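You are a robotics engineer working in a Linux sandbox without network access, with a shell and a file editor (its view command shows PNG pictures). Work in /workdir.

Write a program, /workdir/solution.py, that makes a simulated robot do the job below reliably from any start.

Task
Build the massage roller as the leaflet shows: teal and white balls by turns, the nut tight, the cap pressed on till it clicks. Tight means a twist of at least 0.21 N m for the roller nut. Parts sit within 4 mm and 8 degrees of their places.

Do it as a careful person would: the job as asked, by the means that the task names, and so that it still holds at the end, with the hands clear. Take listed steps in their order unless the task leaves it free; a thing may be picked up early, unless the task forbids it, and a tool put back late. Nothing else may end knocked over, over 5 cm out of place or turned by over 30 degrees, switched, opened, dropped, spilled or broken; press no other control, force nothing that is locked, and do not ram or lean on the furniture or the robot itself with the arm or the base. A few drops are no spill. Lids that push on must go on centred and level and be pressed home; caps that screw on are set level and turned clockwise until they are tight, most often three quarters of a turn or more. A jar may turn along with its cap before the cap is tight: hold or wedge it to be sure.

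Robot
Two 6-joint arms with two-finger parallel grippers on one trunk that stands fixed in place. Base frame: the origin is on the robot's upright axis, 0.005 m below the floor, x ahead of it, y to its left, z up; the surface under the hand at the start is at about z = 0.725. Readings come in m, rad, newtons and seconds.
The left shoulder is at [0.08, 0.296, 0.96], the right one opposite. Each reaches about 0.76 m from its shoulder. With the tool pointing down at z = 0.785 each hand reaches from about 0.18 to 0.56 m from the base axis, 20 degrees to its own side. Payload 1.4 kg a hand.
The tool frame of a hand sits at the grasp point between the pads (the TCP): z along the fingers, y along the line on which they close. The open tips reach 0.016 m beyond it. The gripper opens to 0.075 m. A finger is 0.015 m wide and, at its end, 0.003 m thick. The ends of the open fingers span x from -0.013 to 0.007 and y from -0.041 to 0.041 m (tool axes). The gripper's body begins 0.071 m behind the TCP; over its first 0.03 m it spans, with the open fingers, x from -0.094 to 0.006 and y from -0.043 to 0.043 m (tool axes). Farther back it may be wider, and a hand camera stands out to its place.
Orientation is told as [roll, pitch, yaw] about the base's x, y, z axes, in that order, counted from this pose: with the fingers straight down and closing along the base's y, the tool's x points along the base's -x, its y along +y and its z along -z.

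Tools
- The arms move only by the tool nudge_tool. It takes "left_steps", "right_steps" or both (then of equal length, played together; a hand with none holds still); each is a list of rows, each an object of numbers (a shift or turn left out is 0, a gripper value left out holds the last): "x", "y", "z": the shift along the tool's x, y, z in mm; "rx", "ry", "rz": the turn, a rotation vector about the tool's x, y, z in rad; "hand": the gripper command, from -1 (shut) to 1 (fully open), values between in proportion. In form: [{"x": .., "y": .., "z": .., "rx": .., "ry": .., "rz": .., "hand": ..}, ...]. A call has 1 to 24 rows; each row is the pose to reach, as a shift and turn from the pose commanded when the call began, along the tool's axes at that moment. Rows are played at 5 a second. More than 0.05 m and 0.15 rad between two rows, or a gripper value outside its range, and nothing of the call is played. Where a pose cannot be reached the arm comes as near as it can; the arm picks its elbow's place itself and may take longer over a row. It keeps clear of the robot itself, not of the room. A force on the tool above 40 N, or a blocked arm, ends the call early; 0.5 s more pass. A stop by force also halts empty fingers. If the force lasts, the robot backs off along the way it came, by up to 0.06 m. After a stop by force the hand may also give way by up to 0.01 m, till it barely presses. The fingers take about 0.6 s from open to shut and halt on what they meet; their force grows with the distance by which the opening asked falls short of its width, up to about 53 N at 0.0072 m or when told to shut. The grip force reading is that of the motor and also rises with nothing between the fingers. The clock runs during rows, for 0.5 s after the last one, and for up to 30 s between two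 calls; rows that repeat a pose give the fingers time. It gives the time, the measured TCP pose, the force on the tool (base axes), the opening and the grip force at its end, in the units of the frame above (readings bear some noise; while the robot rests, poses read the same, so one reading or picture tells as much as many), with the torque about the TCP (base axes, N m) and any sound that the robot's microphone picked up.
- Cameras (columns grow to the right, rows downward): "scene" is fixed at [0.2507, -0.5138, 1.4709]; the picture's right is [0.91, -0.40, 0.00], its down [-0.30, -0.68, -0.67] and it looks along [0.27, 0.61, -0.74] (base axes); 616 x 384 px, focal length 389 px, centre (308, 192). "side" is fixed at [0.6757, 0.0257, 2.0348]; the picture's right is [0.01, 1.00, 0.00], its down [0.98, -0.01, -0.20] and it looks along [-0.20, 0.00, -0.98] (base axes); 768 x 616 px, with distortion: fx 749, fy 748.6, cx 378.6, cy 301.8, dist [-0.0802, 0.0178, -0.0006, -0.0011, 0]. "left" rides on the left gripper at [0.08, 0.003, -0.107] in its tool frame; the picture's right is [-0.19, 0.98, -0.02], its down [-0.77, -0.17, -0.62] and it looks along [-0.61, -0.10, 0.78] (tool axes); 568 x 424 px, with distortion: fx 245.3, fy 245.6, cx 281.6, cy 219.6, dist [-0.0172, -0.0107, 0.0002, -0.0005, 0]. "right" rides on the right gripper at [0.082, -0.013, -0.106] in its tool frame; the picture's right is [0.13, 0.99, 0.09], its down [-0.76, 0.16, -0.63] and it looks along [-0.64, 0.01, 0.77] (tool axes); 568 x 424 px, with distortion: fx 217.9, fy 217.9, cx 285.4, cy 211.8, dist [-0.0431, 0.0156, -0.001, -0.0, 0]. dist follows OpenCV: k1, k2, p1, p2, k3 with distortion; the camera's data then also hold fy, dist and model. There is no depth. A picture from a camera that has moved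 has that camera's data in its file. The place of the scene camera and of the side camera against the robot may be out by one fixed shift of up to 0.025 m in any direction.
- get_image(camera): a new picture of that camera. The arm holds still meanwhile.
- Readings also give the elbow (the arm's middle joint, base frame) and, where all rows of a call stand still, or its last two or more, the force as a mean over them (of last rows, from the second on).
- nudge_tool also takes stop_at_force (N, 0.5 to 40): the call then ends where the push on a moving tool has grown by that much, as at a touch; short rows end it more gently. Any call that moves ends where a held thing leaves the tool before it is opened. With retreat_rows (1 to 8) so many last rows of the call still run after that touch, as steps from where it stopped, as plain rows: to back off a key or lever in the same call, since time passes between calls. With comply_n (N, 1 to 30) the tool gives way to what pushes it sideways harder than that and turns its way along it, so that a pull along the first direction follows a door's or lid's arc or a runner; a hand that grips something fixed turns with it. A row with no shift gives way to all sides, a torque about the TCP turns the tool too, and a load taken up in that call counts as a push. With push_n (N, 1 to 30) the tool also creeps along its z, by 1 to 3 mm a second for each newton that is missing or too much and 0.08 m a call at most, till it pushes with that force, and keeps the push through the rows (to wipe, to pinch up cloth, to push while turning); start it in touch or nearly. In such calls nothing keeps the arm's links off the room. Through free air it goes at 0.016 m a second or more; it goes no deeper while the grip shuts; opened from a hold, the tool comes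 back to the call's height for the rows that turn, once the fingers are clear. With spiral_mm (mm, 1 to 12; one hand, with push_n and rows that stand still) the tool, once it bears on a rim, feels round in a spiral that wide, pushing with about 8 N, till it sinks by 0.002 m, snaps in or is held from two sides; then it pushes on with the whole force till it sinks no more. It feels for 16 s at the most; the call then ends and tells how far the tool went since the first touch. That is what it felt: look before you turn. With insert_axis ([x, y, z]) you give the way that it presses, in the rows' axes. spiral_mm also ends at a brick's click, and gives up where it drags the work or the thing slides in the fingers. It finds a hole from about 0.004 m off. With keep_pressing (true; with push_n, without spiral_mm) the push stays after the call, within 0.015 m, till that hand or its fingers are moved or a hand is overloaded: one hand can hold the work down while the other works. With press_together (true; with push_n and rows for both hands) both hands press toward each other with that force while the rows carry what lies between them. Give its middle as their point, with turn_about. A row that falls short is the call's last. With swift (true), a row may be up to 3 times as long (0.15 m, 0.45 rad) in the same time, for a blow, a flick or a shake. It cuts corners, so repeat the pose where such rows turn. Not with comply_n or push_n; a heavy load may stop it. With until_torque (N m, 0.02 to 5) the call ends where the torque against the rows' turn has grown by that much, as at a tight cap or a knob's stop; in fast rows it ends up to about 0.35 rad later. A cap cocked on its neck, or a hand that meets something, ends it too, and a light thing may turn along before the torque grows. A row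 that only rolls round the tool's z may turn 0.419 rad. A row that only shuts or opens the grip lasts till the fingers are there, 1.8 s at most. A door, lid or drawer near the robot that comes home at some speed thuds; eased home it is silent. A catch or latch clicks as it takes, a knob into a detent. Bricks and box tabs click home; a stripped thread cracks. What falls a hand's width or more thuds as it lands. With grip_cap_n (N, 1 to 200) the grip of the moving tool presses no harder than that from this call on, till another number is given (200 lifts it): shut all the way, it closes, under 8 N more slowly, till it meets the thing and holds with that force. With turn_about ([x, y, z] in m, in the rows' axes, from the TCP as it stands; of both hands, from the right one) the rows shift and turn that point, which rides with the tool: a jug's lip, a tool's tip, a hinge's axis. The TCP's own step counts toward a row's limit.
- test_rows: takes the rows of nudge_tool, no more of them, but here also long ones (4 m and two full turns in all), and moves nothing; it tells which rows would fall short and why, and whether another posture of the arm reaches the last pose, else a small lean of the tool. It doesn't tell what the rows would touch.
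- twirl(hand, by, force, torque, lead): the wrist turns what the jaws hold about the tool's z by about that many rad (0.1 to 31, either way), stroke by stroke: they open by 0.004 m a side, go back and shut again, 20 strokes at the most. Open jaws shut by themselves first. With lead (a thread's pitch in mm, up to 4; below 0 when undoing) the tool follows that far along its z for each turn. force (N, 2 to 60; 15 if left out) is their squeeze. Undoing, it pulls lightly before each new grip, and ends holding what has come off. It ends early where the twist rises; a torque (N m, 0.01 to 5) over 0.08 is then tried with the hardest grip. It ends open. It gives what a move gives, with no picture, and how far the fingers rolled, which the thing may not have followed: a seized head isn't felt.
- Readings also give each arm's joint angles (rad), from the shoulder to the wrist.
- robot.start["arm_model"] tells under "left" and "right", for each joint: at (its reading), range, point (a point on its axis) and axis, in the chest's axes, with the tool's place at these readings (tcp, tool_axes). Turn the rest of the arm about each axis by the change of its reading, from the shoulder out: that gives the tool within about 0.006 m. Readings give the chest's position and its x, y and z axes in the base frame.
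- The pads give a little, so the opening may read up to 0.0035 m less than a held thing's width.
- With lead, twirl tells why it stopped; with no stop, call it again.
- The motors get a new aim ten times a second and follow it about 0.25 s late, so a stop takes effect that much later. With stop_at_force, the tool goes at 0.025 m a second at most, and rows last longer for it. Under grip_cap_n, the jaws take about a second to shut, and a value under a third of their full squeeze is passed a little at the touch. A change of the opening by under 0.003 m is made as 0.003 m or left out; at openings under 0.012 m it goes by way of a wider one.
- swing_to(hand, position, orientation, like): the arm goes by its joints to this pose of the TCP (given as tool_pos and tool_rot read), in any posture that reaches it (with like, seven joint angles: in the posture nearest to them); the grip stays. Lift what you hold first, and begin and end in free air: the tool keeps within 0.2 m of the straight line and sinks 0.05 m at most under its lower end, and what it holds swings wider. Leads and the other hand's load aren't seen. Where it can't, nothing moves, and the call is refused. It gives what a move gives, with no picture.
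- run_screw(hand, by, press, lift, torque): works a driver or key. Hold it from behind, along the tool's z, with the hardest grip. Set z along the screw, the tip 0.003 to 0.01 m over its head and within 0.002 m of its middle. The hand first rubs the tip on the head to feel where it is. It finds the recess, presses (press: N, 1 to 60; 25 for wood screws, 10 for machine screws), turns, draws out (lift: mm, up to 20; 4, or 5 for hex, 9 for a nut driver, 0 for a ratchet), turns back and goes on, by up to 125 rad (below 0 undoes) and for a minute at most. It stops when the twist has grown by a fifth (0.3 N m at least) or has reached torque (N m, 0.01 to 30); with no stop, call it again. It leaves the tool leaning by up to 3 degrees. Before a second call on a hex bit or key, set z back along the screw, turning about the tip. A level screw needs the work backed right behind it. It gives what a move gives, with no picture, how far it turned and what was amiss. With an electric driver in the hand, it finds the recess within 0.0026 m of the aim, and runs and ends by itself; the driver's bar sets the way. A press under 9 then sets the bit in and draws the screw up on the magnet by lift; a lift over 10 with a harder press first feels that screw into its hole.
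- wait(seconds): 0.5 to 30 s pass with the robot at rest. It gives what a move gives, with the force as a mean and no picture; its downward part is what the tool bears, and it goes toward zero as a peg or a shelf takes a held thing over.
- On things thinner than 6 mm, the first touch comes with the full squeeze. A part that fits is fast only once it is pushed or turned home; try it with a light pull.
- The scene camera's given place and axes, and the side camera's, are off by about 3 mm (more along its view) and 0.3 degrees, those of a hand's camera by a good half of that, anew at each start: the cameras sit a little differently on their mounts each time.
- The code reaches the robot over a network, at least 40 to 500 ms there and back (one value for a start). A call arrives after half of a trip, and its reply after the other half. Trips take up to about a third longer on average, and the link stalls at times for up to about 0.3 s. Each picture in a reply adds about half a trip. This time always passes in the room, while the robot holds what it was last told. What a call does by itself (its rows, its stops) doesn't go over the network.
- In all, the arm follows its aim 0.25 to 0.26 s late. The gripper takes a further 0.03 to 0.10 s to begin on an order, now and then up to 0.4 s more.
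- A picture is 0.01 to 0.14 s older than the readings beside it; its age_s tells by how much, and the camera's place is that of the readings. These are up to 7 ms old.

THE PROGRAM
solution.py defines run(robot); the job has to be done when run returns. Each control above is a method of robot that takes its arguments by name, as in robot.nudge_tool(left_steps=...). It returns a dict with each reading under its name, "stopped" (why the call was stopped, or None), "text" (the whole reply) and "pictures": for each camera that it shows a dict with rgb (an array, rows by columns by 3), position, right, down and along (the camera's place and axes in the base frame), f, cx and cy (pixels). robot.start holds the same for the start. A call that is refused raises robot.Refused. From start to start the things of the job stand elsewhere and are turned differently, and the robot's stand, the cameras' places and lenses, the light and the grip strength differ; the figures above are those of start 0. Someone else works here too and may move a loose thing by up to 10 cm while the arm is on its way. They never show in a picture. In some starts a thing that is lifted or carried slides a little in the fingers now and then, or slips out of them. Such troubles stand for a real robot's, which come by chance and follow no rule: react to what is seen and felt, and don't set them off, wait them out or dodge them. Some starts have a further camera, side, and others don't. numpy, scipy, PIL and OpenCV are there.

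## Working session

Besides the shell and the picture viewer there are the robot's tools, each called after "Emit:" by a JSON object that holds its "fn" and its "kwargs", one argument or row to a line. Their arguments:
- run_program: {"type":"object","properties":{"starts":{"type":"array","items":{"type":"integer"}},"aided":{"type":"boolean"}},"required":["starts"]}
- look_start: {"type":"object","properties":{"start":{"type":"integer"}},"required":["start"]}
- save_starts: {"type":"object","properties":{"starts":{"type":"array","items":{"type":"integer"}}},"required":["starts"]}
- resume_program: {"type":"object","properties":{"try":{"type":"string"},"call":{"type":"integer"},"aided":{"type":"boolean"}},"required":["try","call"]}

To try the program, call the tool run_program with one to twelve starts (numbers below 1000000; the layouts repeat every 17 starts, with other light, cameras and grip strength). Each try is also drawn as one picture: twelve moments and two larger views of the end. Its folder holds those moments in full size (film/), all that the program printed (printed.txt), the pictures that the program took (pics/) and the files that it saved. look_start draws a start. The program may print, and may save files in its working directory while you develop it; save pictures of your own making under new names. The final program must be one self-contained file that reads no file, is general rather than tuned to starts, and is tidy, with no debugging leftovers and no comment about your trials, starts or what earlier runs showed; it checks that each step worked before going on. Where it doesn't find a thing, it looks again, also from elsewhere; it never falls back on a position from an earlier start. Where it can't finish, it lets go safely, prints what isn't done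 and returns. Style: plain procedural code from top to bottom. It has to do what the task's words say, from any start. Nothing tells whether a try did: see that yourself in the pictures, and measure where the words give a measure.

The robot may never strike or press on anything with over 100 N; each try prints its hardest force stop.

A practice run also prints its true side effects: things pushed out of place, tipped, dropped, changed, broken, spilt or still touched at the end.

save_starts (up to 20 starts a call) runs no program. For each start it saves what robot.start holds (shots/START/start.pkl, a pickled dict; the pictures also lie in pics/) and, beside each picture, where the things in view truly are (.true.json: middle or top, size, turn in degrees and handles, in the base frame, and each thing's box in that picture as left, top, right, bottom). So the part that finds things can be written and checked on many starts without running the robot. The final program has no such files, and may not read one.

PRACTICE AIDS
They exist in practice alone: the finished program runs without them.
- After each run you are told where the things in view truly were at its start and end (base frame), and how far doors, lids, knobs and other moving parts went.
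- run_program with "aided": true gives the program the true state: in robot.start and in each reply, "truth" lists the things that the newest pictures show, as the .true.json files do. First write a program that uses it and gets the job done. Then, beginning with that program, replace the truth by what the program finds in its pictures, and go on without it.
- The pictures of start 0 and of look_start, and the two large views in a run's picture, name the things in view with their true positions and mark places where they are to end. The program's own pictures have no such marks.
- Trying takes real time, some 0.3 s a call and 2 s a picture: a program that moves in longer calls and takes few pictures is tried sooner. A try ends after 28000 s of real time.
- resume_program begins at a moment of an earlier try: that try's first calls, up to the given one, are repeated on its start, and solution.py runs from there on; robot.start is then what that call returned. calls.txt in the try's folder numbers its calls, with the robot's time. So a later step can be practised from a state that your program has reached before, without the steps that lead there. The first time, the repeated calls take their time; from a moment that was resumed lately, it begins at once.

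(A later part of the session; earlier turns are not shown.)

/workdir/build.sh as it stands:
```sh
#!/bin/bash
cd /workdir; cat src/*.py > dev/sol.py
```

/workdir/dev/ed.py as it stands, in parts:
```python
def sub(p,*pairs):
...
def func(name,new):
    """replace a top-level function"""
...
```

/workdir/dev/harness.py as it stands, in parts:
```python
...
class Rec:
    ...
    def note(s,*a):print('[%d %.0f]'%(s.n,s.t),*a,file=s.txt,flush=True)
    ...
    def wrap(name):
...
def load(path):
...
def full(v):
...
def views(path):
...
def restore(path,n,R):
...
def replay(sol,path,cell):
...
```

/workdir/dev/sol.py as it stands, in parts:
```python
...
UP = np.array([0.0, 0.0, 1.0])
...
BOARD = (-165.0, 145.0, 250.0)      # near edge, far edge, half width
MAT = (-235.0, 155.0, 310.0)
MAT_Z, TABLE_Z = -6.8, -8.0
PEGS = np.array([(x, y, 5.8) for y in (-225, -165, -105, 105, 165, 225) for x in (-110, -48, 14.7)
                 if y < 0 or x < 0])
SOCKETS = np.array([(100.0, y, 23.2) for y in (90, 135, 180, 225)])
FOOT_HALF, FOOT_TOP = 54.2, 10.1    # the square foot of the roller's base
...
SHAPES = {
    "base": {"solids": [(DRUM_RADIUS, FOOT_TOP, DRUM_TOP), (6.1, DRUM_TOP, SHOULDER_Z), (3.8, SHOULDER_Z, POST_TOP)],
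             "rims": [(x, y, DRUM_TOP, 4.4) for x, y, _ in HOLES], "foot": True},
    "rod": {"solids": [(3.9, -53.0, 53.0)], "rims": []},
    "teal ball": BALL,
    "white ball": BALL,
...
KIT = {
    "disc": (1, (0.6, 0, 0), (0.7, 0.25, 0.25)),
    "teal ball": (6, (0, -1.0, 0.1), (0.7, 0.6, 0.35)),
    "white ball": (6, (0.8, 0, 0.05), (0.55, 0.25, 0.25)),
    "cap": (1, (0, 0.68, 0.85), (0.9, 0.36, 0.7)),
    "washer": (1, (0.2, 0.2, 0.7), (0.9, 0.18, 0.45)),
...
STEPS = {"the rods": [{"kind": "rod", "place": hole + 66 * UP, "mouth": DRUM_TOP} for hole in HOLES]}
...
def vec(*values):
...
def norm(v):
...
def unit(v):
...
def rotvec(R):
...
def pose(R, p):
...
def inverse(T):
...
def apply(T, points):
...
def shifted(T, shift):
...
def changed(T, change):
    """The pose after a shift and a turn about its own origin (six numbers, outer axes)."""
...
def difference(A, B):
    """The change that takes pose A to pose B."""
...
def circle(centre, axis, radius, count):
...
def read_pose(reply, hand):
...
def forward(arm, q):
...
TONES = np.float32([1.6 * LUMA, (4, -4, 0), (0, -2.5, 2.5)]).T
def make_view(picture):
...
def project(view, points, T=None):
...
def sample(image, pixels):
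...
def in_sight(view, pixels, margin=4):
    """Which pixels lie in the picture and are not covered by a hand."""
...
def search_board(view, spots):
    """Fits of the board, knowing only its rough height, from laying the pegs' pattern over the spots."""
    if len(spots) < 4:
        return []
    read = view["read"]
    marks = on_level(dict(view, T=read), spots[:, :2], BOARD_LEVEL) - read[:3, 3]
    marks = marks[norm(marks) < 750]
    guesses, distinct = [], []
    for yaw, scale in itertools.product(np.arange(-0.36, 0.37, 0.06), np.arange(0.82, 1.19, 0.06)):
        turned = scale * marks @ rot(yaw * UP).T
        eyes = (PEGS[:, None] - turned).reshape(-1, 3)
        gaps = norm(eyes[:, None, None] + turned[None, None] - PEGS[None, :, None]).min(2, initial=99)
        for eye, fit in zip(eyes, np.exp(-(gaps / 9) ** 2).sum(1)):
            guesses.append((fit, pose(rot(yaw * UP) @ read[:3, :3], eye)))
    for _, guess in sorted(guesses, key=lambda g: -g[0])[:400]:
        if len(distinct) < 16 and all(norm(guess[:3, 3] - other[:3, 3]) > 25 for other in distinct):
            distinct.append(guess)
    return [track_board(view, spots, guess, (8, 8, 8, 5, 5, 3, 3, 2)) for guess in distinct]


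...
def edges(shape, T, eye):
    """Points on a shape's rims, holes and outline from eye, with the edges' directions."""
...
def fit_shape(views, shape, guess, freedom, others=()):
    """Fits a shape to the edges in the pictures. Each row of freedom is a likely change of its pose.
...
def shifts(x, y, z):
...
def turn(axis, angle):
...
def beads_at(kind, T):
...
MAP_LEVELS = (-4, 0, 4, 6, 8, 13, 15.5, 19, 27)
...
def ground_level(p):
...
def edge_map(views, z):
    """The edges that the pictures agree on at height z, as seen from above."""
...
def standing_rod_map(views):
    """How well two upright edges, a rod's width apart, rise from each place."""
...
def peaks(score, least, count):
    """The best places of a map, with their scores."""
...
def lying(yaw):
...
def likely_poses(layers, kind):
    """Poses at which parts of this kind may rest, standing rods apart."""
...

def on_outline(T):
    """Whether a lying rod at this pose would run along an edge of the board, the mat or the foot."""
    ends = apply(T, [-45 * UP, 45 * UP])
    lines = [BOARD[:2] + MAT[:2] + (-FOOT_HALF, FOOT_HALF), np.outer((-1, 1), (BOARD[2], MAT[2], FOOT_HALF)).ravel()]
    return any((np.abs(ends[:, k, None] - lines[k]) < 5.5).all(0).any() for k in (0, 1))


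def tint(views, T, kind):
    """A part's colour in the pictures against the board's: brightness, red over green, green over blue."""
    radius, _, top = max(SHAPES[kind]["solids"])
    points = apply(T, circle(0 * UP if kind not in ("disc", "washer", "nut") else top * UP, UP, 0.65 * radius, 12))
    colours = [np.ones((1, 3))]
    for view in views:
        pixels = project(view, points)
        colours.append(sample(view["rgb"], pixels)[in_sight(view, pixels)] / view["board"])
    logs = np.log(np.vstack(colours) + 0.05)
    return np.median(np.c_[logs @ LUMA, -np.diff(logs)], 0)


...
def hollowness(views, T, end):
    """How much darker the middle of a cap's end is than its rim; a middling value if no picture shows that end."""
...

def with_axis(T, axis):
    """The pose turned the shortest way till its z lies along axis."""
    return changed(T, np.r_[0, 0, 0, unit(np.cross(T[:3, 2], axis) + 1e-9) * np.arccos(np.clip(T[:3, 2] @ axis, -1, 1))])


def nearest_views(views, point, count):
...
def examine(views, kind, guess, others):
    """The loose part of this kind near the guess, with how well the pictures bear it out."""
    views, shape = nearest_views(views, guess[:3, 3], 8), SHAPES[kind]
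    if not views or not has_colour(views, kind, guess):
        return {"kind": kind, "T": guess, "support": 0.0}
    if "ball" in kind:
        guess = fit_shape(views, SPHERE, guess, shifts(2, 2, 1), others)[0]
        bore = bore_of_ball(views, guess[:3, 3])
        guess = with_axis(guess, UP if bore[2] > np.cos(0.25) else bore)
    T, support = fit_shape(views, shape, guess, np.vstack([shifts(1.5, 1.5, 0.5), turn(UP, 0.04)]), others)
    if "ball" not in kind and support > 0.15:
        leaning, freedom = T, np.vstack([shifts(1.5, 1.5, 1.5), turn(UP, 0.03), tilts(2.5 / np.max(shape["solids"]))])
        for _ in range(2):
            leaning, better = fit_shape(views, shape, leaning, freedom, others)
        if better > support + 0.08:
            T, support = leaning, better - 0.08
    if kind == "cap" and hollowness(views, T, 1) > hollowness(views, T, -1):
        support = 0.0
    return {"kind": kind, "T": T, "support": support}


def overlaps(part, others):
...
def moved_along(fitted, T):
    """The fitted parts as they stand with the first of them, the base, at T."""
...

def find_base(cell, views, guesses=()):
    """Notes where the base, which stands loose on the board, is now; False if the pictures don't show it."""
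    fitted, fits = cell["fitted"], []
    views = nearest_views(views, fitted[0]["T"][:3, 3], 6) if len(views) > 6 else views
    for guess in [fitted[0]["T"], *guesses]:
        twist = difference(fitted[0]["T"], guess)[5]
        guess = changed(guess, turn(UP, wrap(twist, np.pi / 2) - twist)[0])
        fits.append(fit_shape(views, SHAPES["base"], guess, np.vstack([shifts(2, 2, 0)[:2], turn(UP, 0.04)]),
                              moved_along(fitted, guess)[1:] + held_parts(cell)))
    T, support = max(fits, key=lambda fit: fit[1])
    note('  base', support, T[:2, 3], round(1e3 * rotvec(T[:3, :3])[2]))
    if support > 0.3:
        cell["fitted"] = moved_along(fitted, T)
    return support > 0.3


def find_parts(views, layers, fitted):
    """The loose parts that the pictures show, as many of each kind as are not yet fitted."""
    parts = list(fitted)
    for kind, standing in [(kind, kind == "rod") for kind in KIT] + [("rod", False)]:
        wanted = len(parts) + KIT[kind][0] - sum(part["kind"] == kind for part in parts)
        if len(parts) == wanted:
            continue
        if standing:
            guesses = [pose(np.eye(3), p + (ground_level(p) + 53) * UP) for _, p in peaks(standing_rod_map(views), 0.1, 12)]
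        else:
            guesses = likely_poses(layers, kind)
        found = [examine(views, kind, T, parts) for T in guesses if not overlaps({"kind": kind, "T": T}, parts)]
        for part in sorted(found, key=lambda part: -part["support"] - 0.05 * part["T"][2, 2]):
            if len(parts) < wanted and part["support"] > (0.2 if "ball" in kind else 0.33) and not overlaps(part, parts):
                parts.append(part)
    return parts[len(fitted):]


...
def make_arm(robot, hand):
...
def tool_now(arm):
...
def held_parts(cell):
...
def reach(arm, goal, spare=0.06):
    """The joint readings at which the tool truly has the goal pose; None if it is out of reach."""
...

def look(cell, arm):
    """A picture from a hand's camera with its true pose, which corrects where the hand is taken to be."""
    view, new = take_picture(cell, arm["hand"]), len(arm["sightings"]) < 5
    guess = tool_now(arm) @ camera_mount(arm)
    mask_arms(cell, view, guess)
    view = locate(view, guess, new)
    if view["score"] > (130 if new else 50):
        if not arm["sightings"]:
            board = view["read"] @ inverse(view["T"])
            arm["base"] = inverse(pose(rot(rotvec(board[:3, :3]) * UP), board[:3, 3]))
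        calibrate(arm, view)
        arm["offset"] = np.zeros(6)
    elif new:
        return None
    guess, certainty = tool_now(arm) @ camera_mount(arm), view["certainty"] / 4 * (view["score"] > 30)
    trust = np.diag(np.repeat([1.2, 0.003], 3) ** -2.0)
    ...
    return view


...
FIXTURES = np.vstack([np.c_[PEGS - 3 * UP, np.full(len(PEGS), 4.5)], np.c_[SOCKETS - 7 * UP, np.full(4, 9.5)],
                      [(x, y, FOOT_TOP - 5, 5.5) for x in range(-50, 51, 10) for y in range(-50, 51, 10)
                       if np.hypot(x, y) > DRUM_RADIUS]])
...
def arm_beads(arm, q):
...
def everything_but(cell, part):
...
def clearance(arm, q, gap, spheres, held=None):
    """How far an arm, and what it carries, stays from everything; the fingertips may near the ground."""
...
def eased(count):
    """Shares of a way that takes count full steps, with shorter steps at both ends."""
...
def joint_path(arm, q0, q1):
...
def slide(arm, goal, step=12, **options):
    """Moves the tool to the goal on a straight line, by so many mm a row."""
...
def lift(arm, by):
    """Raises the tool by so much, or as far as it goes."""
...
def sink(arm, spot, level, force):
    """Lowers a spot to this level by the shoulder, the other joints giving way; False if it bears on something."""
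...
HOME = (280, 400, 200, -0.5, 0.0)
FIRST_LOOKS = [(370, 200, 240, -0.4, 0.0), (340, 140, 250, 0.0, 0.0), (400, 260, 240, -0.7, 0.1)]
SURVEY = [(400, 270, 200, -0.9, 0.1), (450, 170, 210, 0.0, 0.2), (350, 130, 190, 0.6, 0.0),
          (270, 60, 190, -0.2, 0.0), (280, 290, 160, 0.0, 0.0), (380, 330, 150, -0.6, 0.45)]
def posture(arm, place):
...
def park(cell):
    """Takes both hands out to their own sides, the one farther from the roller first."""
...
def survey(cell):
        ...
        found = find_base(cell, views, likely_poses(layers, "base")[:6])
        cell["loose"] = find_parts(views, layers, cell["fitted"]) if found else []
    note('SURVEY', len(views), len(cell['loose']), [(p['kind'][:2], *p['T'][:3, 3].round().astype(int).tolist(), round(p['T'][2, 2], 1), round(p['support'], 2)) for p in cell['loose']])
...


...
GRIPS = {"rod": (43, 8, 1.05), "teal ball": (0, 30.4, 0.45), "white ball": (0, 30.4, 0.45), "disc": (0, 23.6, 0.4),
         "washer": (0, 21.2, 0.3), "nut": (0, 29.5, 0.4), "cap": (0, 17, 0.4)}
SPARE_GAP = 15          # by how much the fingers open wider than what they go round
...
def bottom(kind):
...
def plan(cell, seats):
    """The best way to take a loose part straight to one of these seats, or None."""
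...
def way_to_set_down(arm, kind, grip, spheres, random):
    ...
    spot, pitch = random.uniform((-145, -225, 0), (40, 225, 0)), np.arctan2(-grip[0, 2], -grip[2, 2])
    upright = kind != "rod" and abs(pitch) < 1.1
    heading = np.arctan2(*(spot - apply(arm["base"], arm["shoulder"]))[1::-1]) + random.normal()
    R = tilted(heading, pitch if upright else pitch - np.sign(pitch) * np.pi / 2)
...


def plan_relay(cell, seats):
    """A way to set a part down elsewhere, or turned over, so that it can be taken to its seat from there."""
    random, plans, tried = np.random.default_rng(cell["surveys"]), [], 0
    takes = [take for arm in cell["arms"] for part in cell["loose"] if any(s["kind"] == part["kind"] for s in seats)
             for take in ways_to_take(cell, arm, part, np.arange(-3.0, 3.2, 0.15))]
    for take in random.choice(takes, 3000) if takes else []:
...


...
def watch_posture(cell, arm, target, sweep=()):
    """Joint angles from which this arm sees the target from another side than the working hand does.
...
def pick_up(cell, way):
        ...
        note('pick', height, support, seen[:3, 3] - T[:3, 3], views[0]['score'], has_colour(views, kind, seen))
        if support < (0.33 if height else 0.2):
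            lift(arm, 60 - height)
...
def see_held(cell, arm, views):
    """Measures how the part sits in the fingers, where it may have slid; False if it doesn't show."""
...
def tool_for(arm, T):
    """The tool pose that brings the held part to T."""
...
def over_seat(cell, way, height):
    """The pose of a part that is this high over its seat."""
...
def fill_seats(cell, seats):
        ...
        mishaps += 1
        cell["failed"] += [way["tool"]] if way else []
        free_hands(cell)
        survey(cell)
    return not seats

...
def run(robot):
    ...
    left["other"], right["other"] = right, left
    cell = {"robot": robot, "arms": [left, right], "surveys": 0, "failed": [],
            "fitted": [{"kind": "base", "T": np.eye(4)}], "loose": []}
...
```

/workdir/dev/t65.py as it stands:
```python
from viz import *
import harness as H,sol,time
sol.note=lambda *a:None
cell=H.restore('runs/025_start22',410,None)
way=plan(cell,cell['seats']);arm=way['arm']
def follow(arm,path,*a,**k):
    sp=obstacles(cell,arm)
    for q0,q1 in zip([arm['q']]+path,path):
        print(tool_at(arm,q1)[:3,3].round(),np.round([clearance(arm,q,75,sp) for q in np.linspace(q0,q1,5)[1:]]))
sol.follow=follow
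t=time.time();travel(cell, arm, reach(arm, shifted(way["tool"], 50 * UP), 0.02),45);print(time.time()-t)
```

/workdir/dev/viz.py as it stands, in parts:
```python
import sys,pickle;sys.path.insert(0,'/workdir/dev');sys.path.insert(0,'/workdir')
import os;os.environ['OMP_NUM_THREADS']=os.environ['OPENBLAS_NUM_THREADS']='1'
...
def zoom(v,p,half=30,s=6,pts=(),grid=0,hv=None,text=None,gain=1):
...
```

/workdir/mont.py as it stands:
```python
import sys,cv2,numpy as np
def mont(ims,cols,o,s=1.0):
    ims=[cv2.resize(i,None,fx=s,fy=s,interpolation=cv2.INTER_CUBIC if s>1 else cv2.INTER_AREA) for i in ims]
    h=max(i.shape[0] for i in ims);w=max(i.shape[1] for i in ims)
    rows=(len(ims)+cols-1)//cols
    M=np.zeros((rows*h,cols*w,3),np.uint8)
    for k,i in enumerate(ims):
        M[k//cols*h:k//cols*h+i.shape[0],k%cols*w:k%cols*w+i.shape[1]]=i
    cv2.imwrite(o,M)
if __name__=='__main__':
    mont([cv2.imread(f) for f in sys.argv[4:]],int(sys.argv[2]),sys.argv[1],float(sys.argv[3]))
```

```bash
cd /workdir && cat > /tmp/e.py <<'E'
import sys;sys.path.insert(0,'/workdir/dev')
from ed import *
func('obstacles','''
def obstacles(cell, arm, without=None, berth=30):
    """Spheres round everything that this arm has to keep off; the other arm gets a wide berth."""
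    other = arm["other"]
    return np.vstack([FIXTURES, arm_beads(other, other["q"]) + (0, 0, 0, berth)]
                     + [beads_at(part["kind"], part["T"]) for part in everything_but(cell, without)])
''')
func('travel','''
def bent_path(start, end, bend, shares):
    return start + np.outer(shares, end - start) + np.outer(np.sin(np.pi * shares), bend)


def room_along(arm, path, gaps, spheres, enough):
    """How much more room a fine path leaves than it must, or any figure under enough if it leaves less.

    Near its ends it may be as narrow as it is there. On the way the fingers go from one gap to the other.
    """
    corners = np.array([apply(forward(arm, q), [(60, 0, 60), (90, 0, -110), (-90, 0, -90)]) for q in path[::10]])
    gone = np.interp(range(len(path)), range(0, len(path), 10), np.r_[0, norm(np.diff(corners, axis=0)).max(1).cumsum()])
    first, last = (clearance(arm, q, gap, spheres, arm["held"]) for q, gap in ((path[0], max(gaps)), (path[-1], gaps[1])))
    needed = np.minimum(first + 0.12 * gone, max(last, -1) + 0.12 * (gone[-1] - gone)).clip(None, 12) - 3
    spare, k = 15, 0
    while k < len(path) and spare >= enough:
        room = clearance(arm, path[k], max(gaps) if gone[k] < min(200, gone[-1] / 2) else gaps[1], spheres, arm["held"])
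        spare = min(spare, (room - needed[k]) * np.interp(min(gone[k], gone[-1] - gone[k]), (0, 120), (5, 1)))
        k = max(k + 1, np.searchsorted(gone, gone[k] + np.clip(0.6 * room, 6, 24)))
    return spare


def travel(cell, arm, q, gap=None):
    """Takes an arm through free air to these joint angles, bending its path round what is in the way."""
    if q is None:
        return False
    spheres, start, random = obstacles(cell, arm, berth=12), arm["q"], np.random.default_rng(0)
    best, choice = -8, None
    for size in np.linspace(0, 0.7, 150):
        bend = size * random.normal((0, -0.5, 0, 0.3, 0, 0), (0.5, 0.8, 0.8, 0.6, 0.3, 0))
        path = bent_path(start, q, bend, np.linspace(0, 1, 201))
        if ((path > arm["range"][0]) & (path < arm["range"][1]))[10:].all():
            enough = max(best + 10 * size, 0)
            spare = room_along(arm, path, (arm["gap"], arm["gap"] if gap is None else gap), spheres, enough)
            if spare > enough:
                best, choice = spare - 10 * size, bend
        if best + 10 * size > 13:
            break
    note('  travel', arm['hand'], round(best, 1), round(size, 2))
    if choice is None:
        return False
    middle, arm["offset"] = (start + q) / 2 + choice, np.zeros(6)
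    shares = eased(2 * max(len(joint_path(arm, middle, end)) - 2.5 for end in (start, q)))
    return follow(arm, list(bent_path(start, q, choice, shares)), 4, gap)
''')
sub('30',('np.arange(-0.36, 0.37, 0.06)','np.arange(-1.14, 1.15, 0.06)'))
E
python /tmp/e.py && ./build.sh && python dev/t65.py | tail -12; cat > dev/t66.py <<'E'
from viz import *
import harness as H,sol,time,glob
log=[]
sol.note=lambda *a:log.append(a) if a[0]=='  travel' else None
def follow(arm,path,rest=3,gap=None,**k):
    arm['q']=arm['aim']=path[-1]
    if gap is not None:arm['gap']=gap
    return True
sol.follow=follow;sol.hold_here=lambda a:None
def dry(cell,way):
    log.clear();arm=way['arm'];seat=way['seat'];kind=seat['kind'];ok=[]
    ok+=[travel(cell, arm, reach(arm, shifted(way["tool"], 50 * UP), 0.02), GRIPS[kind][1] + SPARE_GAP)]
    arm['q']=reach(arm,way['tool']);arm['gap']=GRIPS[kind][1];arm['held']={'kind':kind,'grip':way['grip']}
    cell['loose']=[p for p in cell['loose'] if p is not way['part']];lift(arm,70)
    entry=seat["mouth"] - bottom(kind) - seat["place"][2];q=reach(arm, tool_for(arm, over_seat(cell, way, entry + 25)), 0.01)
    ok+=[travel(cell, arm, q)];arm['q']=q
    ok+=[travel(cell, arm['other'], watch_posture(cell, arm['other'], over_seat(cell, way, seat["mouth"] - seat["place"][2])[:3, 3]), 75)]
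    arm['q']=reach(arm,tool_for(arm,over_seat(cell,way,way['drop'])),.01);arm['held']=None;arm['gap']+=6
    lift(arm, np.clip(195 - tool_now(arm)[2, 3], 40, 110))
    cell["fitted"].append({"kind": kind, "T": over_seat(cell, way, 0)});park(cell)
    return ok,[l[2] for l in log],[l[3] for l in log]
if __name__=='__main__':
  for r in sys.argv[1:]:
    p='runs/'+r;N=[n for t,n,x in H.load(p) if t=='state'];B=[];t0=time.time();seen=set()
    for n in N:
        cell=H.restore(p,n,None);cell['failed']=[]
        if len(cell['fitted']) in seen or not any(s['kind']==q['kind'] for s in cell['seats'] for q in cell['loose']):continue
        seen.add(len(cell['fitted']))
        way=plan(cell,cell['seats'])
        if not way:continue
        ok,b,s=dry(cell,way);B+=b
        if min(b)<4 or not all(ok):print(r,n,way['seat']['kind'],way['part']['T'][:2,3].round(),np.int8(ok),np.array(b),np.array(s))
    print(r,len(B),np.percentile(B,[0,10,50]),'%.0f s'%(time.time()-t0),flush=True)
E
(timeout 500 python dev/t66.py 025_start22 025_start23 023_start4 025_start15 > /tmp/a.txt 2>&1 &  timeout 500 python dev/t66.py 023_start16 023_start10 025_start20 > /tmp/b.txt 2>&1; wait); cat /tmp/a.txt /tmp/b.txt
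```

```text
[ 38.  27. 246.] [40. 40. 40. 40.]
[ 25.   1. 231.] [40. 40. 40. 40.]
[ 10. -25. 213.] [40. 40. 40. 40.]
[ -7. -49. 195.] [38. 36. 33. 30.]
[-26. -71. 174.] [27. 24. 21. 23.]
[-47. -92. 153.] [29. 35. 39. 36.]
[ -69. -111.  131.] [32. 35. 28. 21.]
[ -94. -128.  108.] [13.  6. -1. -2.]
[-119. -143.   85.] [-0.  1.  3.  4.]
[-133. -150.   73.] [ 3. -0. -4. -7.]
[-137. -152.   70.] [ -8.  -9. -10. -11.]
1.0015509128570557
025_start22 60 [13.  13.8 15. ] 68 s
025_start23 15 [10.   12.72 15.  ] 8 s
023_start4 349 teal ball [-133.  183.] [1 1 0] [14.9 10.4 15. ] [0.01 0.46 0.  ]
023_start4 511 white ball [ -57. -288.] [1 1 0] [15. 15. 15.] [0. 0. 0.]
023_start4 775 teal ball [-117. -183.] [1 1 0] [15.  13.6 15. ] [0.   0.01 0.  ]
023_start4 94 [ 9.6  13.36 15.  ] 61 s
025_start15 100 [10.9  12.99 15.  ] 65 s
023_start16 158 rod [112. 224.] [1 1 0] [15.  13.9 15. ] [0.   0.11 0.  ]
023_start16 462 teal ball [-48. 165.] [1 1 0] [15.  14.7 15. ] [0.   0.03 0.  ]
023_start16 531 white ball [-115.  181.] [1 1 0] [15.  14.2 15. ] [0.   0.08 0.  ]
023_start16 564 white ball [-115.  181.] [1 1 0] [15.  14.2 15. ] [0.   0.08 0.  ]
023_start16 92 [10.8 13.6 15. ] 76 s
023_start10 100 [10.3  13.38 15.  ] 84 s
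025_start20 431 white ball [-112.  192.] [1 1 0] [11.8 10.4 15. ] [0.12 0.46 0.  ]
025_start20 574 teal ball [ -60. -212.] [1 1 0] [15. 15. 15.] [0. 0. 0.]
025_start20 96 [ 8.1 13.8 15. ] 66 s
```

```bash
cd /workdir && cat > dev/t67.py <<'E'
from viz import *
import harness as H,glob,re
rows=[]
for r in sorted(sum([glob.glob('runs/%s*'%a) for a in sys.argv[1:]],[])):
    V={n:x for t,n,x in H.load(r) if t=='view'};cur=None
    for l in open(r+'/dev.txt'):
        n=int(l[1:].split()[0])
        if 'PLAN (' in l:
            kind=l.split("'")[3];hand=l.split("'")[1];a=re.findall(r'array\(\[([^\]]*)\]',l);seat=np.array(a[1].split(','),float);w=np.array(a[2].split(','),float);cur=None
        if 'trimmed by' in l and cur is None and 'ball' in kind:
            m=max(k for k in V if k<=n);vs={V[k]['camera']:V[k] for k in(m-1,m)};t=np.r_[seat[:2],119]
            o=vs.pop(hand)['T'][:3,3]-t;e=list(vs.values())[0]['T'][:3,3]-t
            cur=[norm(e),abs(np.cross(unit(o*(1,1,0)),unit(e*(1,1,0)))[2]),w[0],hand=='left',0,seat[0]>0];rows.append(cur)
        if 'FEEL' in l and cur:cur[4]+=1
R=np.array(rows,float);print(len(R),(R[:,4]>0).mean())
for k,name,edges in((0,'far',(0,225,250,280,330,380,900)),(1,'square',(0,.5,.7,.85,.95,1.01)),(2,'pitch',(0,.35,.5,.65,.8,2)),(3,'left',(0,.5,2)),(5,'farseat',(0,.5,2))):
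    print(name,[(b,int(m.sum()),int((R[m,4]>0).sum()),int(R[m,4].sum())) for a,b in zip(edges,edges[1:]) for m in [(R[:,k]>=a)&(R[:,k]<b)]])
E
python dev/t67.py 025; python dev/t67.py 023
```

```text
91 0.10989010989010989
far [(225, 0, 0, 0), (250, 0, 0, 0), (280, 0, 0, 0), (330, 42, 5, 9), (380, 46, 5, 5), (900, 3, 0, 0)]
square [(0.5, 3, 0, 0), (0.7, 1, 0, 0), (0.85, 2, 0, 0), (0.95, 25, 1, 1), (1.01, 60, 9, 13)]
pitch [(0.35, 13, 0, 0), (0.5, 35, 5, 5), (0.65, 38, 4, 5), (0.8, 4, 1, 4), (2, 1, 0, 0)]
left [(0.5, 49, 3, 6), (2, 42, 7, 8)]
farseat [(0.5, 46, 2, 2), (2, 45, 8, 12)]
83 0.10843373493975904
far [(225, 0, 0, 0), (250, 0, 0, 0), (280, 0, 0, 0), (330, 40, 6, 23), (380, 34, 3, 8), (900, 9, 0, 0)]
square [(0.5, 9, 0, 0), (0.7, 1, 0, 0), (0.85, 0, 0, 0), (0.95, 24, 2, 4), (1.01, 49, 7, 27)]
pitch [(0.35, 12, 0, 0), (0.5, 29, 3, 8), (0.65, 38, 6, 23), (0.8, 3, 0, 0), (2, 1, 0, 0)]
left [(0.5, 40, 5, 12), (2, 43, 4, 19)]
farseat [(0.5, 43, 6, 23), (2, 40, 3, 8)]
```

```bash
cd /workdir && cat > /tmp/e.py <<'E'
import sys;sys.path.insert(0,'/workdir/dev')
from ed import *
sub('35',('''    if kind == "cap" and hollowness(views, T, 1) > hollowness(views, T, -1):
''','''    if kind == "cap" and hollowness(views, T, 1) > hollowness(views, T, -1) or kind == "rod" and on_outline(T):
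'''),
('''    """Whether a lying rod at this pose would run along an edge of the board, the mat or the foot."""''',
'''    """Whether a rod at this pose would lie along an edge of the board, the mat or the foot."""'''),
('''    return any((np.abs(ends[:, k, None] - lines[k]) < 5.5).all(0).any() for k in (0, 1))''',
'''    return T[2, 2] < 0.5 and any((np.abs(ends[:, k, None] - lines[k]) < 6.5).all(0).any() for k in (0, 1))'''))
E
python /tmp/e.py; ./build.sh; cat > dev/t68.py <<'E'
from viz import *
import harness as H,sol,time
sol.note=lambda *a:None
p='runs/'+sys.argv[1];V=H.views(p)
for n in map(int,sys.argv[2:]):
    cell=H.restore(p,n,None);vs=[H.full(v) for v in V if n-28<v['n']<=n]
    layers={z: edge_map(vs, z) for z in MAP_LEVELS};parts=[q for q in cell['fitted']+cell['loose'] if q['kind']!='rod' or any(q is f for f in cell['fitted'])]
    G=[pose(np.eye(3), q + (ground_level(q) + 53) * UP) for _, q in peaks(standing_rod_map(vs), 0.1, 12)]+likely_poses(layers,'rod')
    F=[(k,examine(vs,'rod',T,parts)) for k,T in enumerate(G) if not overlaps({'kind':'rod','T':T},parts)]
    print(n,len(vs),len(G),' | '.join('%d %s %s %.2f'%(k,f['T'][:3,3].round(),f['T'][:2,2].round(1),f['support']) for k,f in sorted(F,key=lambda f:-f[1]['support'])[:6]),flush=True)
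E
python dev/t68.py 025_start23 125 199 264 490 519 | sed -E 's/ +/ /g'
```

```text
125 12 69 1 [103. 152. 53.] [0. 0.] 0.54 | 41 [ 65. 106. 5.] [0.9 0.4] 0.54 | 2 [ 78. 148. 54.] [0. 0.] 0.50 | 19 [ 65. 105. 4.] [0.9 0.4] 0.47 | 20 [ 64. 105. 4.] [0.9 0.5] 0.47 | 64 [-61. -2. 6.] [-0.1 1. ] 0.43
199 13 63 0 [103. 151. 53.] [0. 0.] 0.54 | 20 [ 66. 103. 4.] [0.9 0.4] 0.44 | 8 [ 66. 103. 4.] [0.9 0.4] 0.44 | 9 [ 66. 103. 4.] [0.9 0.4] 0.44 | 4 [ 68. -367. -2.] [-1. 0.] 0.44 | 17 [ 69. -368. -4.] [1. 0.] 0.42
264 13 63 18 [ 66. 105. 3.] [0.9 0.4] 0.48 | 45 [ 66. 105. 3.] [0.9 0.4] 0.47 | 23 [ 66. 105. 3.] [0.9 0.4] 0.47 | 5 [ 69. -368. -4.] [1. 0.] 0.47 | 3 [ 69. -368. -4.] [1. 0.] 0.47 | 4 [ 69. -367. -4.] [-1. 0.] 0.46
490 13 65 11 [ 69. -368. -4.] [1. 0.] 0.47 | 8 [ 69. -367. -3.] [-1. 0.] 0.46 | 7 [ 68. -367. -3.] [ 1. -0.] 0.46 | 9 [-144. 4. 5.] [0.4 0.9] 0.45 | 5 [-144. 4. 5.] [0.4 0.9] 0.45 | 6 [-144. 4. 5.] [0.4 0.9] 0.45
519 13 66 11 [-144. 4. 4.] [0.4 0.9] 0.47 | 6 [-144. 4. 4.] [0.4 0.9] 0.47 | 7 [-144. 4. 4.] [0.4 0.9] 0.46 | 58 [-60. -1. 5.] [-0.1 1. ] 0.46 | 9 [ 69. -366. -2.] [-1. 0.] 0.45 | 8 [ 69. -367. -3.] [ 1. -0.] 0.43
```

```bash
cd /workdir && cat > dev/t69.py <<'E'
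from viz import *
import harness as H,sol,time
p='runs/025_start23';V=H.views(p);ims=[]
for n,c,d in((264,(66,105,4),(.9,.42)),(519,(-144,4,4),(.38,.92)),(519,(-60,-1,4),(-.06,1)),(519,(69,-367,-4),(1,0))):
    vs=[H.full(v) for v in V if n-28<v['n']<=n];T=pose(lying(np.arctan2(d[1],d[0])),c)
    for v in nearest_views(vs,vec(*c),8)[:6]:
        ims.append(zoom(v,c,62,2,[apply(T,[-53*UP,53*UP])],text=v['n']))
mont(ims,6,'v/a.png')
E
python dev/t69.py
```

```text
(no output)
```

View /workdir/v/a.png

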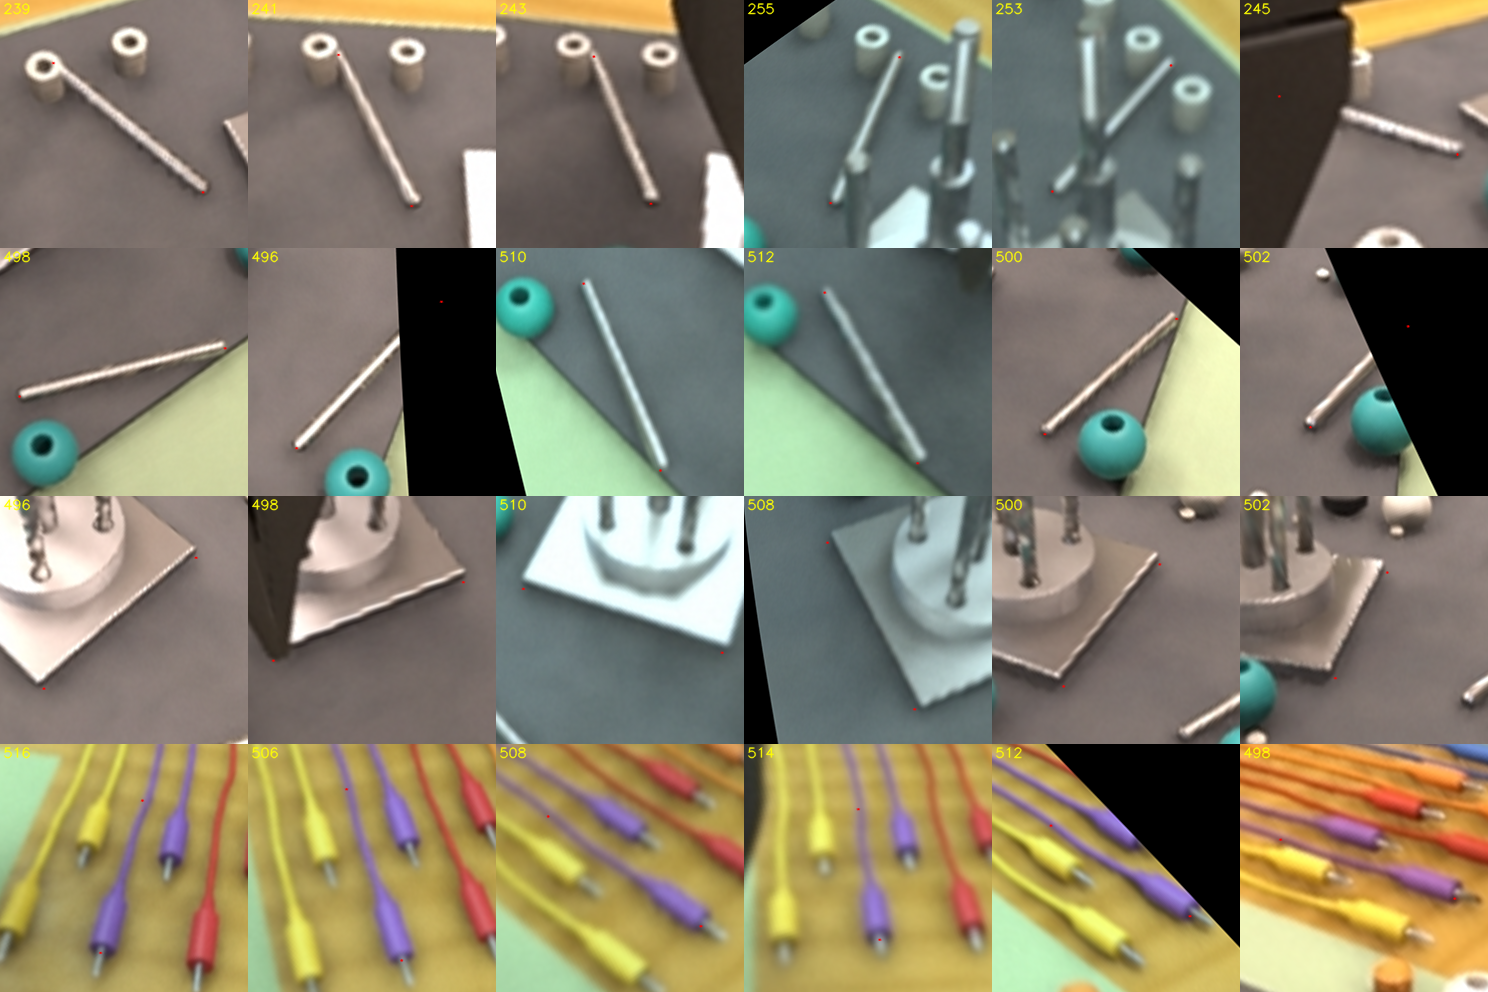

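```bash
cd /workdir && cat > /tmp/e.py <<'E'
import sys;sys.path.insert(0,'/workdir/dev')
from ed import *
sub('35',('''    colours = [np.ones((1, 3))]
''','''    if kind == "rod":
        points = apply(T, np.linspace(-45 * UP, 45 * UP, 12))
    colours = [np.ones((1, 3))]
'''),
('''def with_axis(''','''def ridge(views, T):
    """The share of a lying rod's length that stands out against like ground on both sides, as no mere edge does."""
    line, aside = apply(T, np.linspace(-45 * UP, 45 * UP, 19)), 9 * unit(np.cross(T[:3, 2], UP))
    stands_out = [[False]]
    for view in views:
        pixels = project(view, np.array([line, line + aside, line - aside]))
        middle, left, right = sample(view["rgb"], pixels)[:, in_sight(view, pixels).all(0)] @ TONES
        stands_out.append(np.minimum(norm(middle - left), norm(middle - right)) > 2 * norm(left - right) + 25)
    return np.concatenate(stands_out).mean()


def with_axis('''))
E
python /tmp/e.py; ./build.sh; cat > dev/t68.py <<'E'
from viz import *
import harness as H,sol,time,glob
sol.note=lambda *a:None
for a in sys.argv[1:]:
    r,*ns=a.split(':');p='runs/'+r;V=H.views(p)
    for n in map(int,ns or [[n for t,n,x in H.load(p) if t=='state'][0]]):
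        cell=H.restore(p,n,None);vs=[H.full(v) for v in V if n-30<v['n']<=n]
        layers={z: edge_map(vs, z) for z in MAP_LEVELS};parts=[q for q in cell['fitted']+cell['loose'] if q['kind']!='rod' or any(q is f for f in cell['fitted'])]
        out=[]
        for G,m in(([pose(np.eye(3), q + (ground_level(q) + 53) * UP) for _, q in peaks(standing_rod_map(vs), 0.1, 12)],6),(likely_poses(layers,'rod'),2)):
            F=[examine(vs,'rod',T,parts) for T in G if not overlaps({'kind':'rod','T':T},parts)];K=[]
            for f in F:f['r']=ridge(nearest_views(vs,f['T'][:3,3],8),f['T']) if m==2 and f['support']>.33 else 0
            for f in sorted(F,key=lambda f:-f['support']-f['r']):
                if len(K)<m and f['support']>.3 and not overlaps(f,K):K.append(f)
            out+=[np.array([f['support'] for f in K])] if m==6 else ['%s %.2f r%.2f'%(f['T'][:3,3].round(),f['support'],f['r']) for f in K]
        print(r,n,*out,flush=True)
E
(python dev/t68.py 025_start23:39:125:199:490:519 025_start{20,7,11,13,14,15} > /tmp/a.txt 2>&1 & python dev/t68.py 025_start{22,29} 023_start{1,2,4,9,5,10,12,16} > /tmp/b.txt 2>&1; wait); cat /tmp/a.txt /tmp/b.txt | sed -E 's/ +/ /g'
```

```text
025_start23 39 [0.61 0.6 0.53 0.53 0.4 ] [ 68. -366. -2.] 0.44 r0.46 [-263. 118. -6.] 0.48 r0.00
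025_start23 125 [0.54 0.5 0.43] [ 68. -367. -3.] 0.43 r0.42 [ 64. 105. 4.] 0.47 r0.34
025_start23 199 [0.54] [ 66. 103. 4.] 0.44 r0.67 [ 68. -367. -2.] 0.44 r0.45
025_start23 490 [] [-144. 4. 5.] 0.45 r0.66 [ 69. -367. -3.] 0.46 r0.46
025_start23 519 [] [-144. 4. 4.] 0.47 r0.64 [ 68. -366. -2.] 0.43 r0.55
025_start20 37 [0.69 0.65 0.64 0.6 0.43] [ 68. -365. -2.] 0.48 r0.36 [-163. 139. -3.] 0.41 r0.04
025_start7 39 [0.66 0.64 0.64 0.6 0.39 0.38] [ 69. -368. -4.] 0.41 r0.72 [-264. 269. -7.] 0.40 r0.00
025_start11 39 [0.67 0.64 0.58 0.57] [ 53. -318. -3.] 0.38 r0.11 [-256. 330. -7.] 0.38 r0.00
025_start13 39 [0.61 0.59 0.56 0.51 0.32] [ 67. -369. -3.] 0.40 r0.54 [-163. 193. 4.] 0.34 r0.12
025_start14 39 [0.67 0.66 0.64 0.59 0.45 0.31] [ 125. -330. -3.] 0.38 r0.39 [-162. 170. 4.] 0.37 r0.16
025_start15 39 [0.65 0.62 0.61 0.54 0.43 0.39] [ 67. -368. -3.] 0.53 r0.56 [101. 354. -2.] 0.40 r0.00
025_start22 39 [0.71 0.67 0.67 0.63 0.47 0.43] [-162. 173. 3.] 0.41 r0.15 [-163. 139. -4.] 0.39 r0.05
025_start29 39 [0.67 0.66 0.61 0.61 0.34 0.31] [ 178. -346. -3.] 0.46 r0.63 [ 124. -330. -3.] 0.36 r0.35
023_start1 39 [0.71 0.71 0.66 0.63 0.37 0.36] [-264. -272. -6.] 0.49 r0.00 [-264. 270. -7.] 0.47 r0.00
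023_start2 39 [0.63 0.62 0.57 0.57 0.35 0.34] [ 178. -346. -4.] 0.50 r0.84 [ 179. -325. -4.] 0.48 r0.85
023_start4 39 [0.71 0.68 0.66 0.63 0.35] [-159. 172. 4.] 0.44 r0.53 [ 69. -368. -3.] 0.41 r0.54
023_start9 39 [0.67 0.67 0.66 0.61 0.38] [ 68. -367. -4.] 0.49 r0.58 [-161. 171. 3.] 0.41 r0.09
023_start5 39 [0.63 0.63 0.59 0.56 0.41 0.31] [ 69. -369. -3.] 0.44 r0.45 [ 125. -327. -4.] 0.33 r0.53
023_start10 39 [0.71 0.7 0.66 0.65 0.35 0.35] [ 68. -366. -2.] 0.43 r0.58 [-263. 130. -7.] 0.41 r0.00
023_start12 39 [0.61 0.59 0.58 0.54 0.3 ] [ 68. -368. -3.] 0.49 r0.55 [-162. 169. 3.] 0.40 r0.16
023_start16 39 [0.71 0.71 0.68 0.64 0.43 0.34] [ 68. -367. -4.] 0.50 r0.48 [-161. 193. -4.] 0.41 r0.09
```

```bash
cd /workdir && cat > /tmp/e.py <<'E'
import sys;sys.path.insert(0,'/workdir/dev')
from ed import *
sub('00',('''MAT_Z, TABLE_Z = -6.8, -8.0
''','''MAT_Z, TABLE_Z = -6.8, -8.0
LETTERING_X = -157.0                # the line of print on the board
'''))
func('on_outline','''
def on_outline(T):
    """Whether a lying rod at this pose would be off the mat, or run along an edge or the lettering."""
    ends = apply(T, [-45 * UP, 45 * UP])
    lines = [(*BOARD[:2], *MAT[:2], LETTERING_X, -FOOT_HALF, FOOT_HALF),
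             np.outer((-1, 1), (BOARD[2], MAT[2], FOOT_HALF)).ravel()]
    return abs(T[1, 3]) > MAT[2] or any((np.abs(ends[:, k, None] - lines[k]) < 5.5).all(0).any() for k in (0, 1))
''')
sub('35',('''    if kind == "cap" and hollowness(views, T, 1) > hollowness(views, T, -1) or kind == "rod" and on_outline(T):
        support = 0.0
''','''    if kind == "cap" and hollowness(views, T, 1) > hollowness(views, T, -1):
        support = 0.0
    if kind == "rod" and T[2, 2] < 0.5:     # its shaded flanks hardly show against the board
        support = support + 0.1 if ridge(views, T) > 0.22 and not on_outline(T) else 0.0
'''))
func('find_base','''
def find_base(cell, views, guesses=()):
    """Notes where the base, which stands loose on the board, is now; False if the pictures don't show it."""
    fitted, last = cell["fitted"], cell["fitted"][0]["T"]
    views = nearest_views(views, last[:3, 3], 6) if len(views) > 6 else views
    nearby = [changed(last, np.r_[shift, twist * UP]) for shift in circle(0, UP, 5, 5) for twist in (-0.05, 0.05)]
    freedom, T, support = np.vstack([shifts(2, 2, 0)[:2], turn(UP, 0.04)]), last, 0.0
    for guess in [last, *guesses, *nearby]:
        twist = difference(last, guess)[5]
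        guess = changed(guess, turn(UP, wrap(twist, np.pi / 2) - twist)[0])
        others = moved_along(fitted, guess)[1:] + held_parts(cell)
        T, support = max((T, support), fit_shape(views, SHAPES["base"], guess, freedom, others), key=lambda fit: fit[1])
        if support > 0.42:
            break
    note('  base', support, T[:2, 3], round(1e3 * rotvec(T[:3, :3])[2]))
    if support > 0.3:
        cell["fitted"] = moved_along(fitted, T)
    return support > 0.3
''')
func('find_parts','''
def find_parts(cell, views, layers):
    """The loose parts that the pictures show, as many of each kind as are not yet fitted.

    Where there seem to be more, those count less that nothing has come of before.
    """
    parts = list(cell["fitted"])
    for kind in KIT:
        wanted = len(parts) + KIT[kind][0] - sum(part["kind"] == kind for part in parts)
        if len(parts) == wanted:
            continue
        guesses = likely_poses(layers, kind)
        if kind == "rod":
            feet = [foot for _, foot in peaks(standing_rod_map(views), 0.1, 12)]
            guesses += [pose(np.eye(3), foot + (ground_level(foot) + 53) * UP) for foot in feet]
        found = [examine(views, kind, T, parts) for T in guesses if not overlaps({"kind": kind, "T": T}, parts)]
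        for part in found:
            doubts = sum(norm(part["T"][:3, 3] - place) < 15 for place in cell["doubted"])
            part["rank"] = 0.05 * (min(doubts, 3) - part["T"][2, 2]) - part["support"]
        for part in sorted(found, key=lambda part: part["rank"]):
            if len(parts) < wanted and part["support"] > (0.2 if "ball" in kind else 0.33) and not overlaps(part, parts):
                parts.append(part)
    return parts[len(cell["fitted"]):]
''')
sub('60',('find_parts(views, layers, cell["fitted"])','find_parts(cell, views, layers)'),
('''FIRST_LOOKS = [(370, 200, 240, -0.4, 0.0), (340, 140, 250, 0.0, 0.0), (400, 260, 240, -0.7, 0.1)]''',
'''FIRST_LOOKS = [(370, 200, 240, -0.4, 0.0), (340, 140, 250, 0.0, 0.0), (400, 260, 240, -0.7, 0.1),
               (400, 130, 230, -0.5, 0.1), (320, 240, 230, 0.3, 0.2), (310, 150, 230, -0.8, 0.2)]'''))
sub('70',('''        cell["failed"] += [way["tool"]] if way else []
''','''        cell["failed"] += [way["tool"]] if way else []
        cell["doubted"] += [part["T"][:3, 3] for part in ([way["part"]] if way else needed_for(cell, seats))]
'''),('"failed": [],','"failed": [], "doubted": [],'),
('''        if support < (0.33 if height else 0.2):''','''        if support < (0.33 if height and kind != "rod" else 0.2):'''),
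('''    look(cell, arm)
    slide(arm, shifted(tool_for(arm, rest), 5 * UP), 6)
    sink(arm, grip[:3, 3], rest[2, 3] - 0.5, 2)
''','''    see_held(cell, arm, [look(cell, arm)])
    slide(arm, shifted(tool_for(arm, rest), 4 * UP), 6)
    sink(arm, arm["held"]["grip"][:3, 3], rest[2, 3] - 0.3, 1)
'''))
sub('65',('''    upright = kind != "rod" and abs(pitch) < 1.1
''','''    upright = 0 < pitch < 1.45 if kind == "rod" else abs(pitch) < 1.1
'''),
('''def plan_relay(''','''def needed_for(cell, seats):
    return [part for part in cell["loose"] if any(seat["kind"] == part["kind"] for seat in seats)]


def plan_relay('''),
('''for part in cell["loose"] if any(s["kind"] == part["kind"] for s in seats)
''','''for part in needed_for(cell, seats)
'''))
E
python /tmp/e.py; ./build.sh; cat > dev/t70.py <<'E'
from viz import *
import harness as H,sol,json,glob,time
sol.note=lambda *a:None
class R:start=pickle.load(open('shots/110/start.pkl','rb'))
left,right=make_arm(R,'left'),make_arm(R,'right');left['other'],right['other']=right,left
p='runs/025_start25';C=[(n,x) for t,n,x in H.load(p) if t=='call']
for a,f,n in((left,'005_left',3),(right,'013_right',9)):
    j=json.load(open(p+'/pics/'+f+'.json'));j['rgb']=np.zeros((4,4,3));a['mount']=inverse(read_pose(dict(C)[n][2],a['hand']))@make_view(j)['read']
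cell={'arms':[left,right],'fitted':[{"kind": "base", "T": np.eye(4)}],'loose':[]}
t=time.time();V=H.replay(sol,p,cell);print([v['score'] for v in V],time.time()-t)
for a in cell['arms']:
    B=inverse(changed(a['base'],a['errors'][:6]));print(B[:3,3],rotvec(B[:3,:3]))
    print([posture(a,pl) is not None and round(clearance(a,posture(a,pl),75 if pl==HOME else 1,FIXTURES)) for pl in [HOME]+FIRST_LOOKS+SURVEY])
E
python dev/t70.py
```

```text
[357, 362, 358, 314, 358, 337] 7.78196907043457
[456.88 -51.63 744.8 ] [-0.    0.01 -0.83]
[40, 40, 40, 40, 40, 40, 40, 40, 40, 40, 40, 29, 40]
[480.11 -47.7  730.98] [ 0.01  0.   -0.8 ]
[36, 40, 40, 40, 40, 40, 40, 40, 40, 40, 40, 23, 40]
```

```bash
cd /workdir && cat > dev/t71.py <<'E'
from viz import *
import harness as H,sol,collections
D=collections.defaultdict(list);allseats=sum(STEPS.values(),[])
for r in sys.argv[1:]:
    p='runs/'+r;V={v['n']:v for v in H.views(p)};S=[(n,x) for t,n,x in H.load(p) if t=='state']
    for l in open(p+'/dev.txt'):
        if 'SITS' not in l:continue
        n=int(l[1:].split()[0]);st=[x for m,x in S if m>=n]
        if not st:continue
        st=st[0];vs=[H.full(V[m]) for m in(n-1,n)]
        for s in st['seats']:
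            T0=st['fitted'][0]['T']@pose(np.eye(3),s['place'])
            if any(norm(f['T'][:3,3]-T0[:3,3])<2 and f['kind']==s['kind'] for f in st['fitted']):continue
            T,su=fit_shape(vs,SHAPES[s['kind']],T0,shifts(1.2,1.2,1.2),st['fitted'])
            D[s['kind'].split()[-1]].append(su*(norm(T[:3,3]-T0[:3,3])<3))
for k,d in D.items():print(k,len(d),np.sort(d)[-8:])
E
python dev/t71.py 025_start{20,7,11,13,14,15,29}; python dev/t60.py 025 | grep sits
```

```text
rod 42 [0.25 0.26 0.29 0.29 0.31 0.31 0.32 0.36]
ball 210 [0.28 0.28 0.28 0.29 0.31 0.31 0.34 0.41]
disc 7 [0.16 0.2  0.21 0.21 0.21 0.22 0.23]
washer 7 [0.   0.18 0.19 0.22 0.24 0.24 0.24]
nut 7 [0.14 0.16 0.16 0.16 0.17 0.17 0.25]
sits rod 35 [0.39 0.42 0.45 0.48 0.49 0.49] [1.37 1.48 1.54 1.64 2.08 2.29]
sits teal ball 46 [0.67 0.73 0.74 0.74 0.75 0.75] [0.96 1.03 1.12 1.17 1.31 1.36]
sits white ball 45 [0.52 0.55 0.56 0.57 0.58 0.59] [0.96 1.   1.2  1.34 1.6  1.81]
sits disc 7 [0.57 0.57 0.58 0.6  0.62 0.63] [0.42 0.45 0.47 0.56 0.74 1.06]
sits washer 7 [0.56 0.59 0.62 0.66 0.66 0.67] [0.68 0.76 0.88 0.94 1.   1.09]
sits nut 7 [0.67 0.67 0.69 0.7  0.71 0.72] [0.2  0.23 0.29 0.52 0.55 1.25]
sits cap 7 [0.69 0.7  0.72 0.72 0.72 0.74] [0.59 0.6  0.75 0.79 0.86 2.74]
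```

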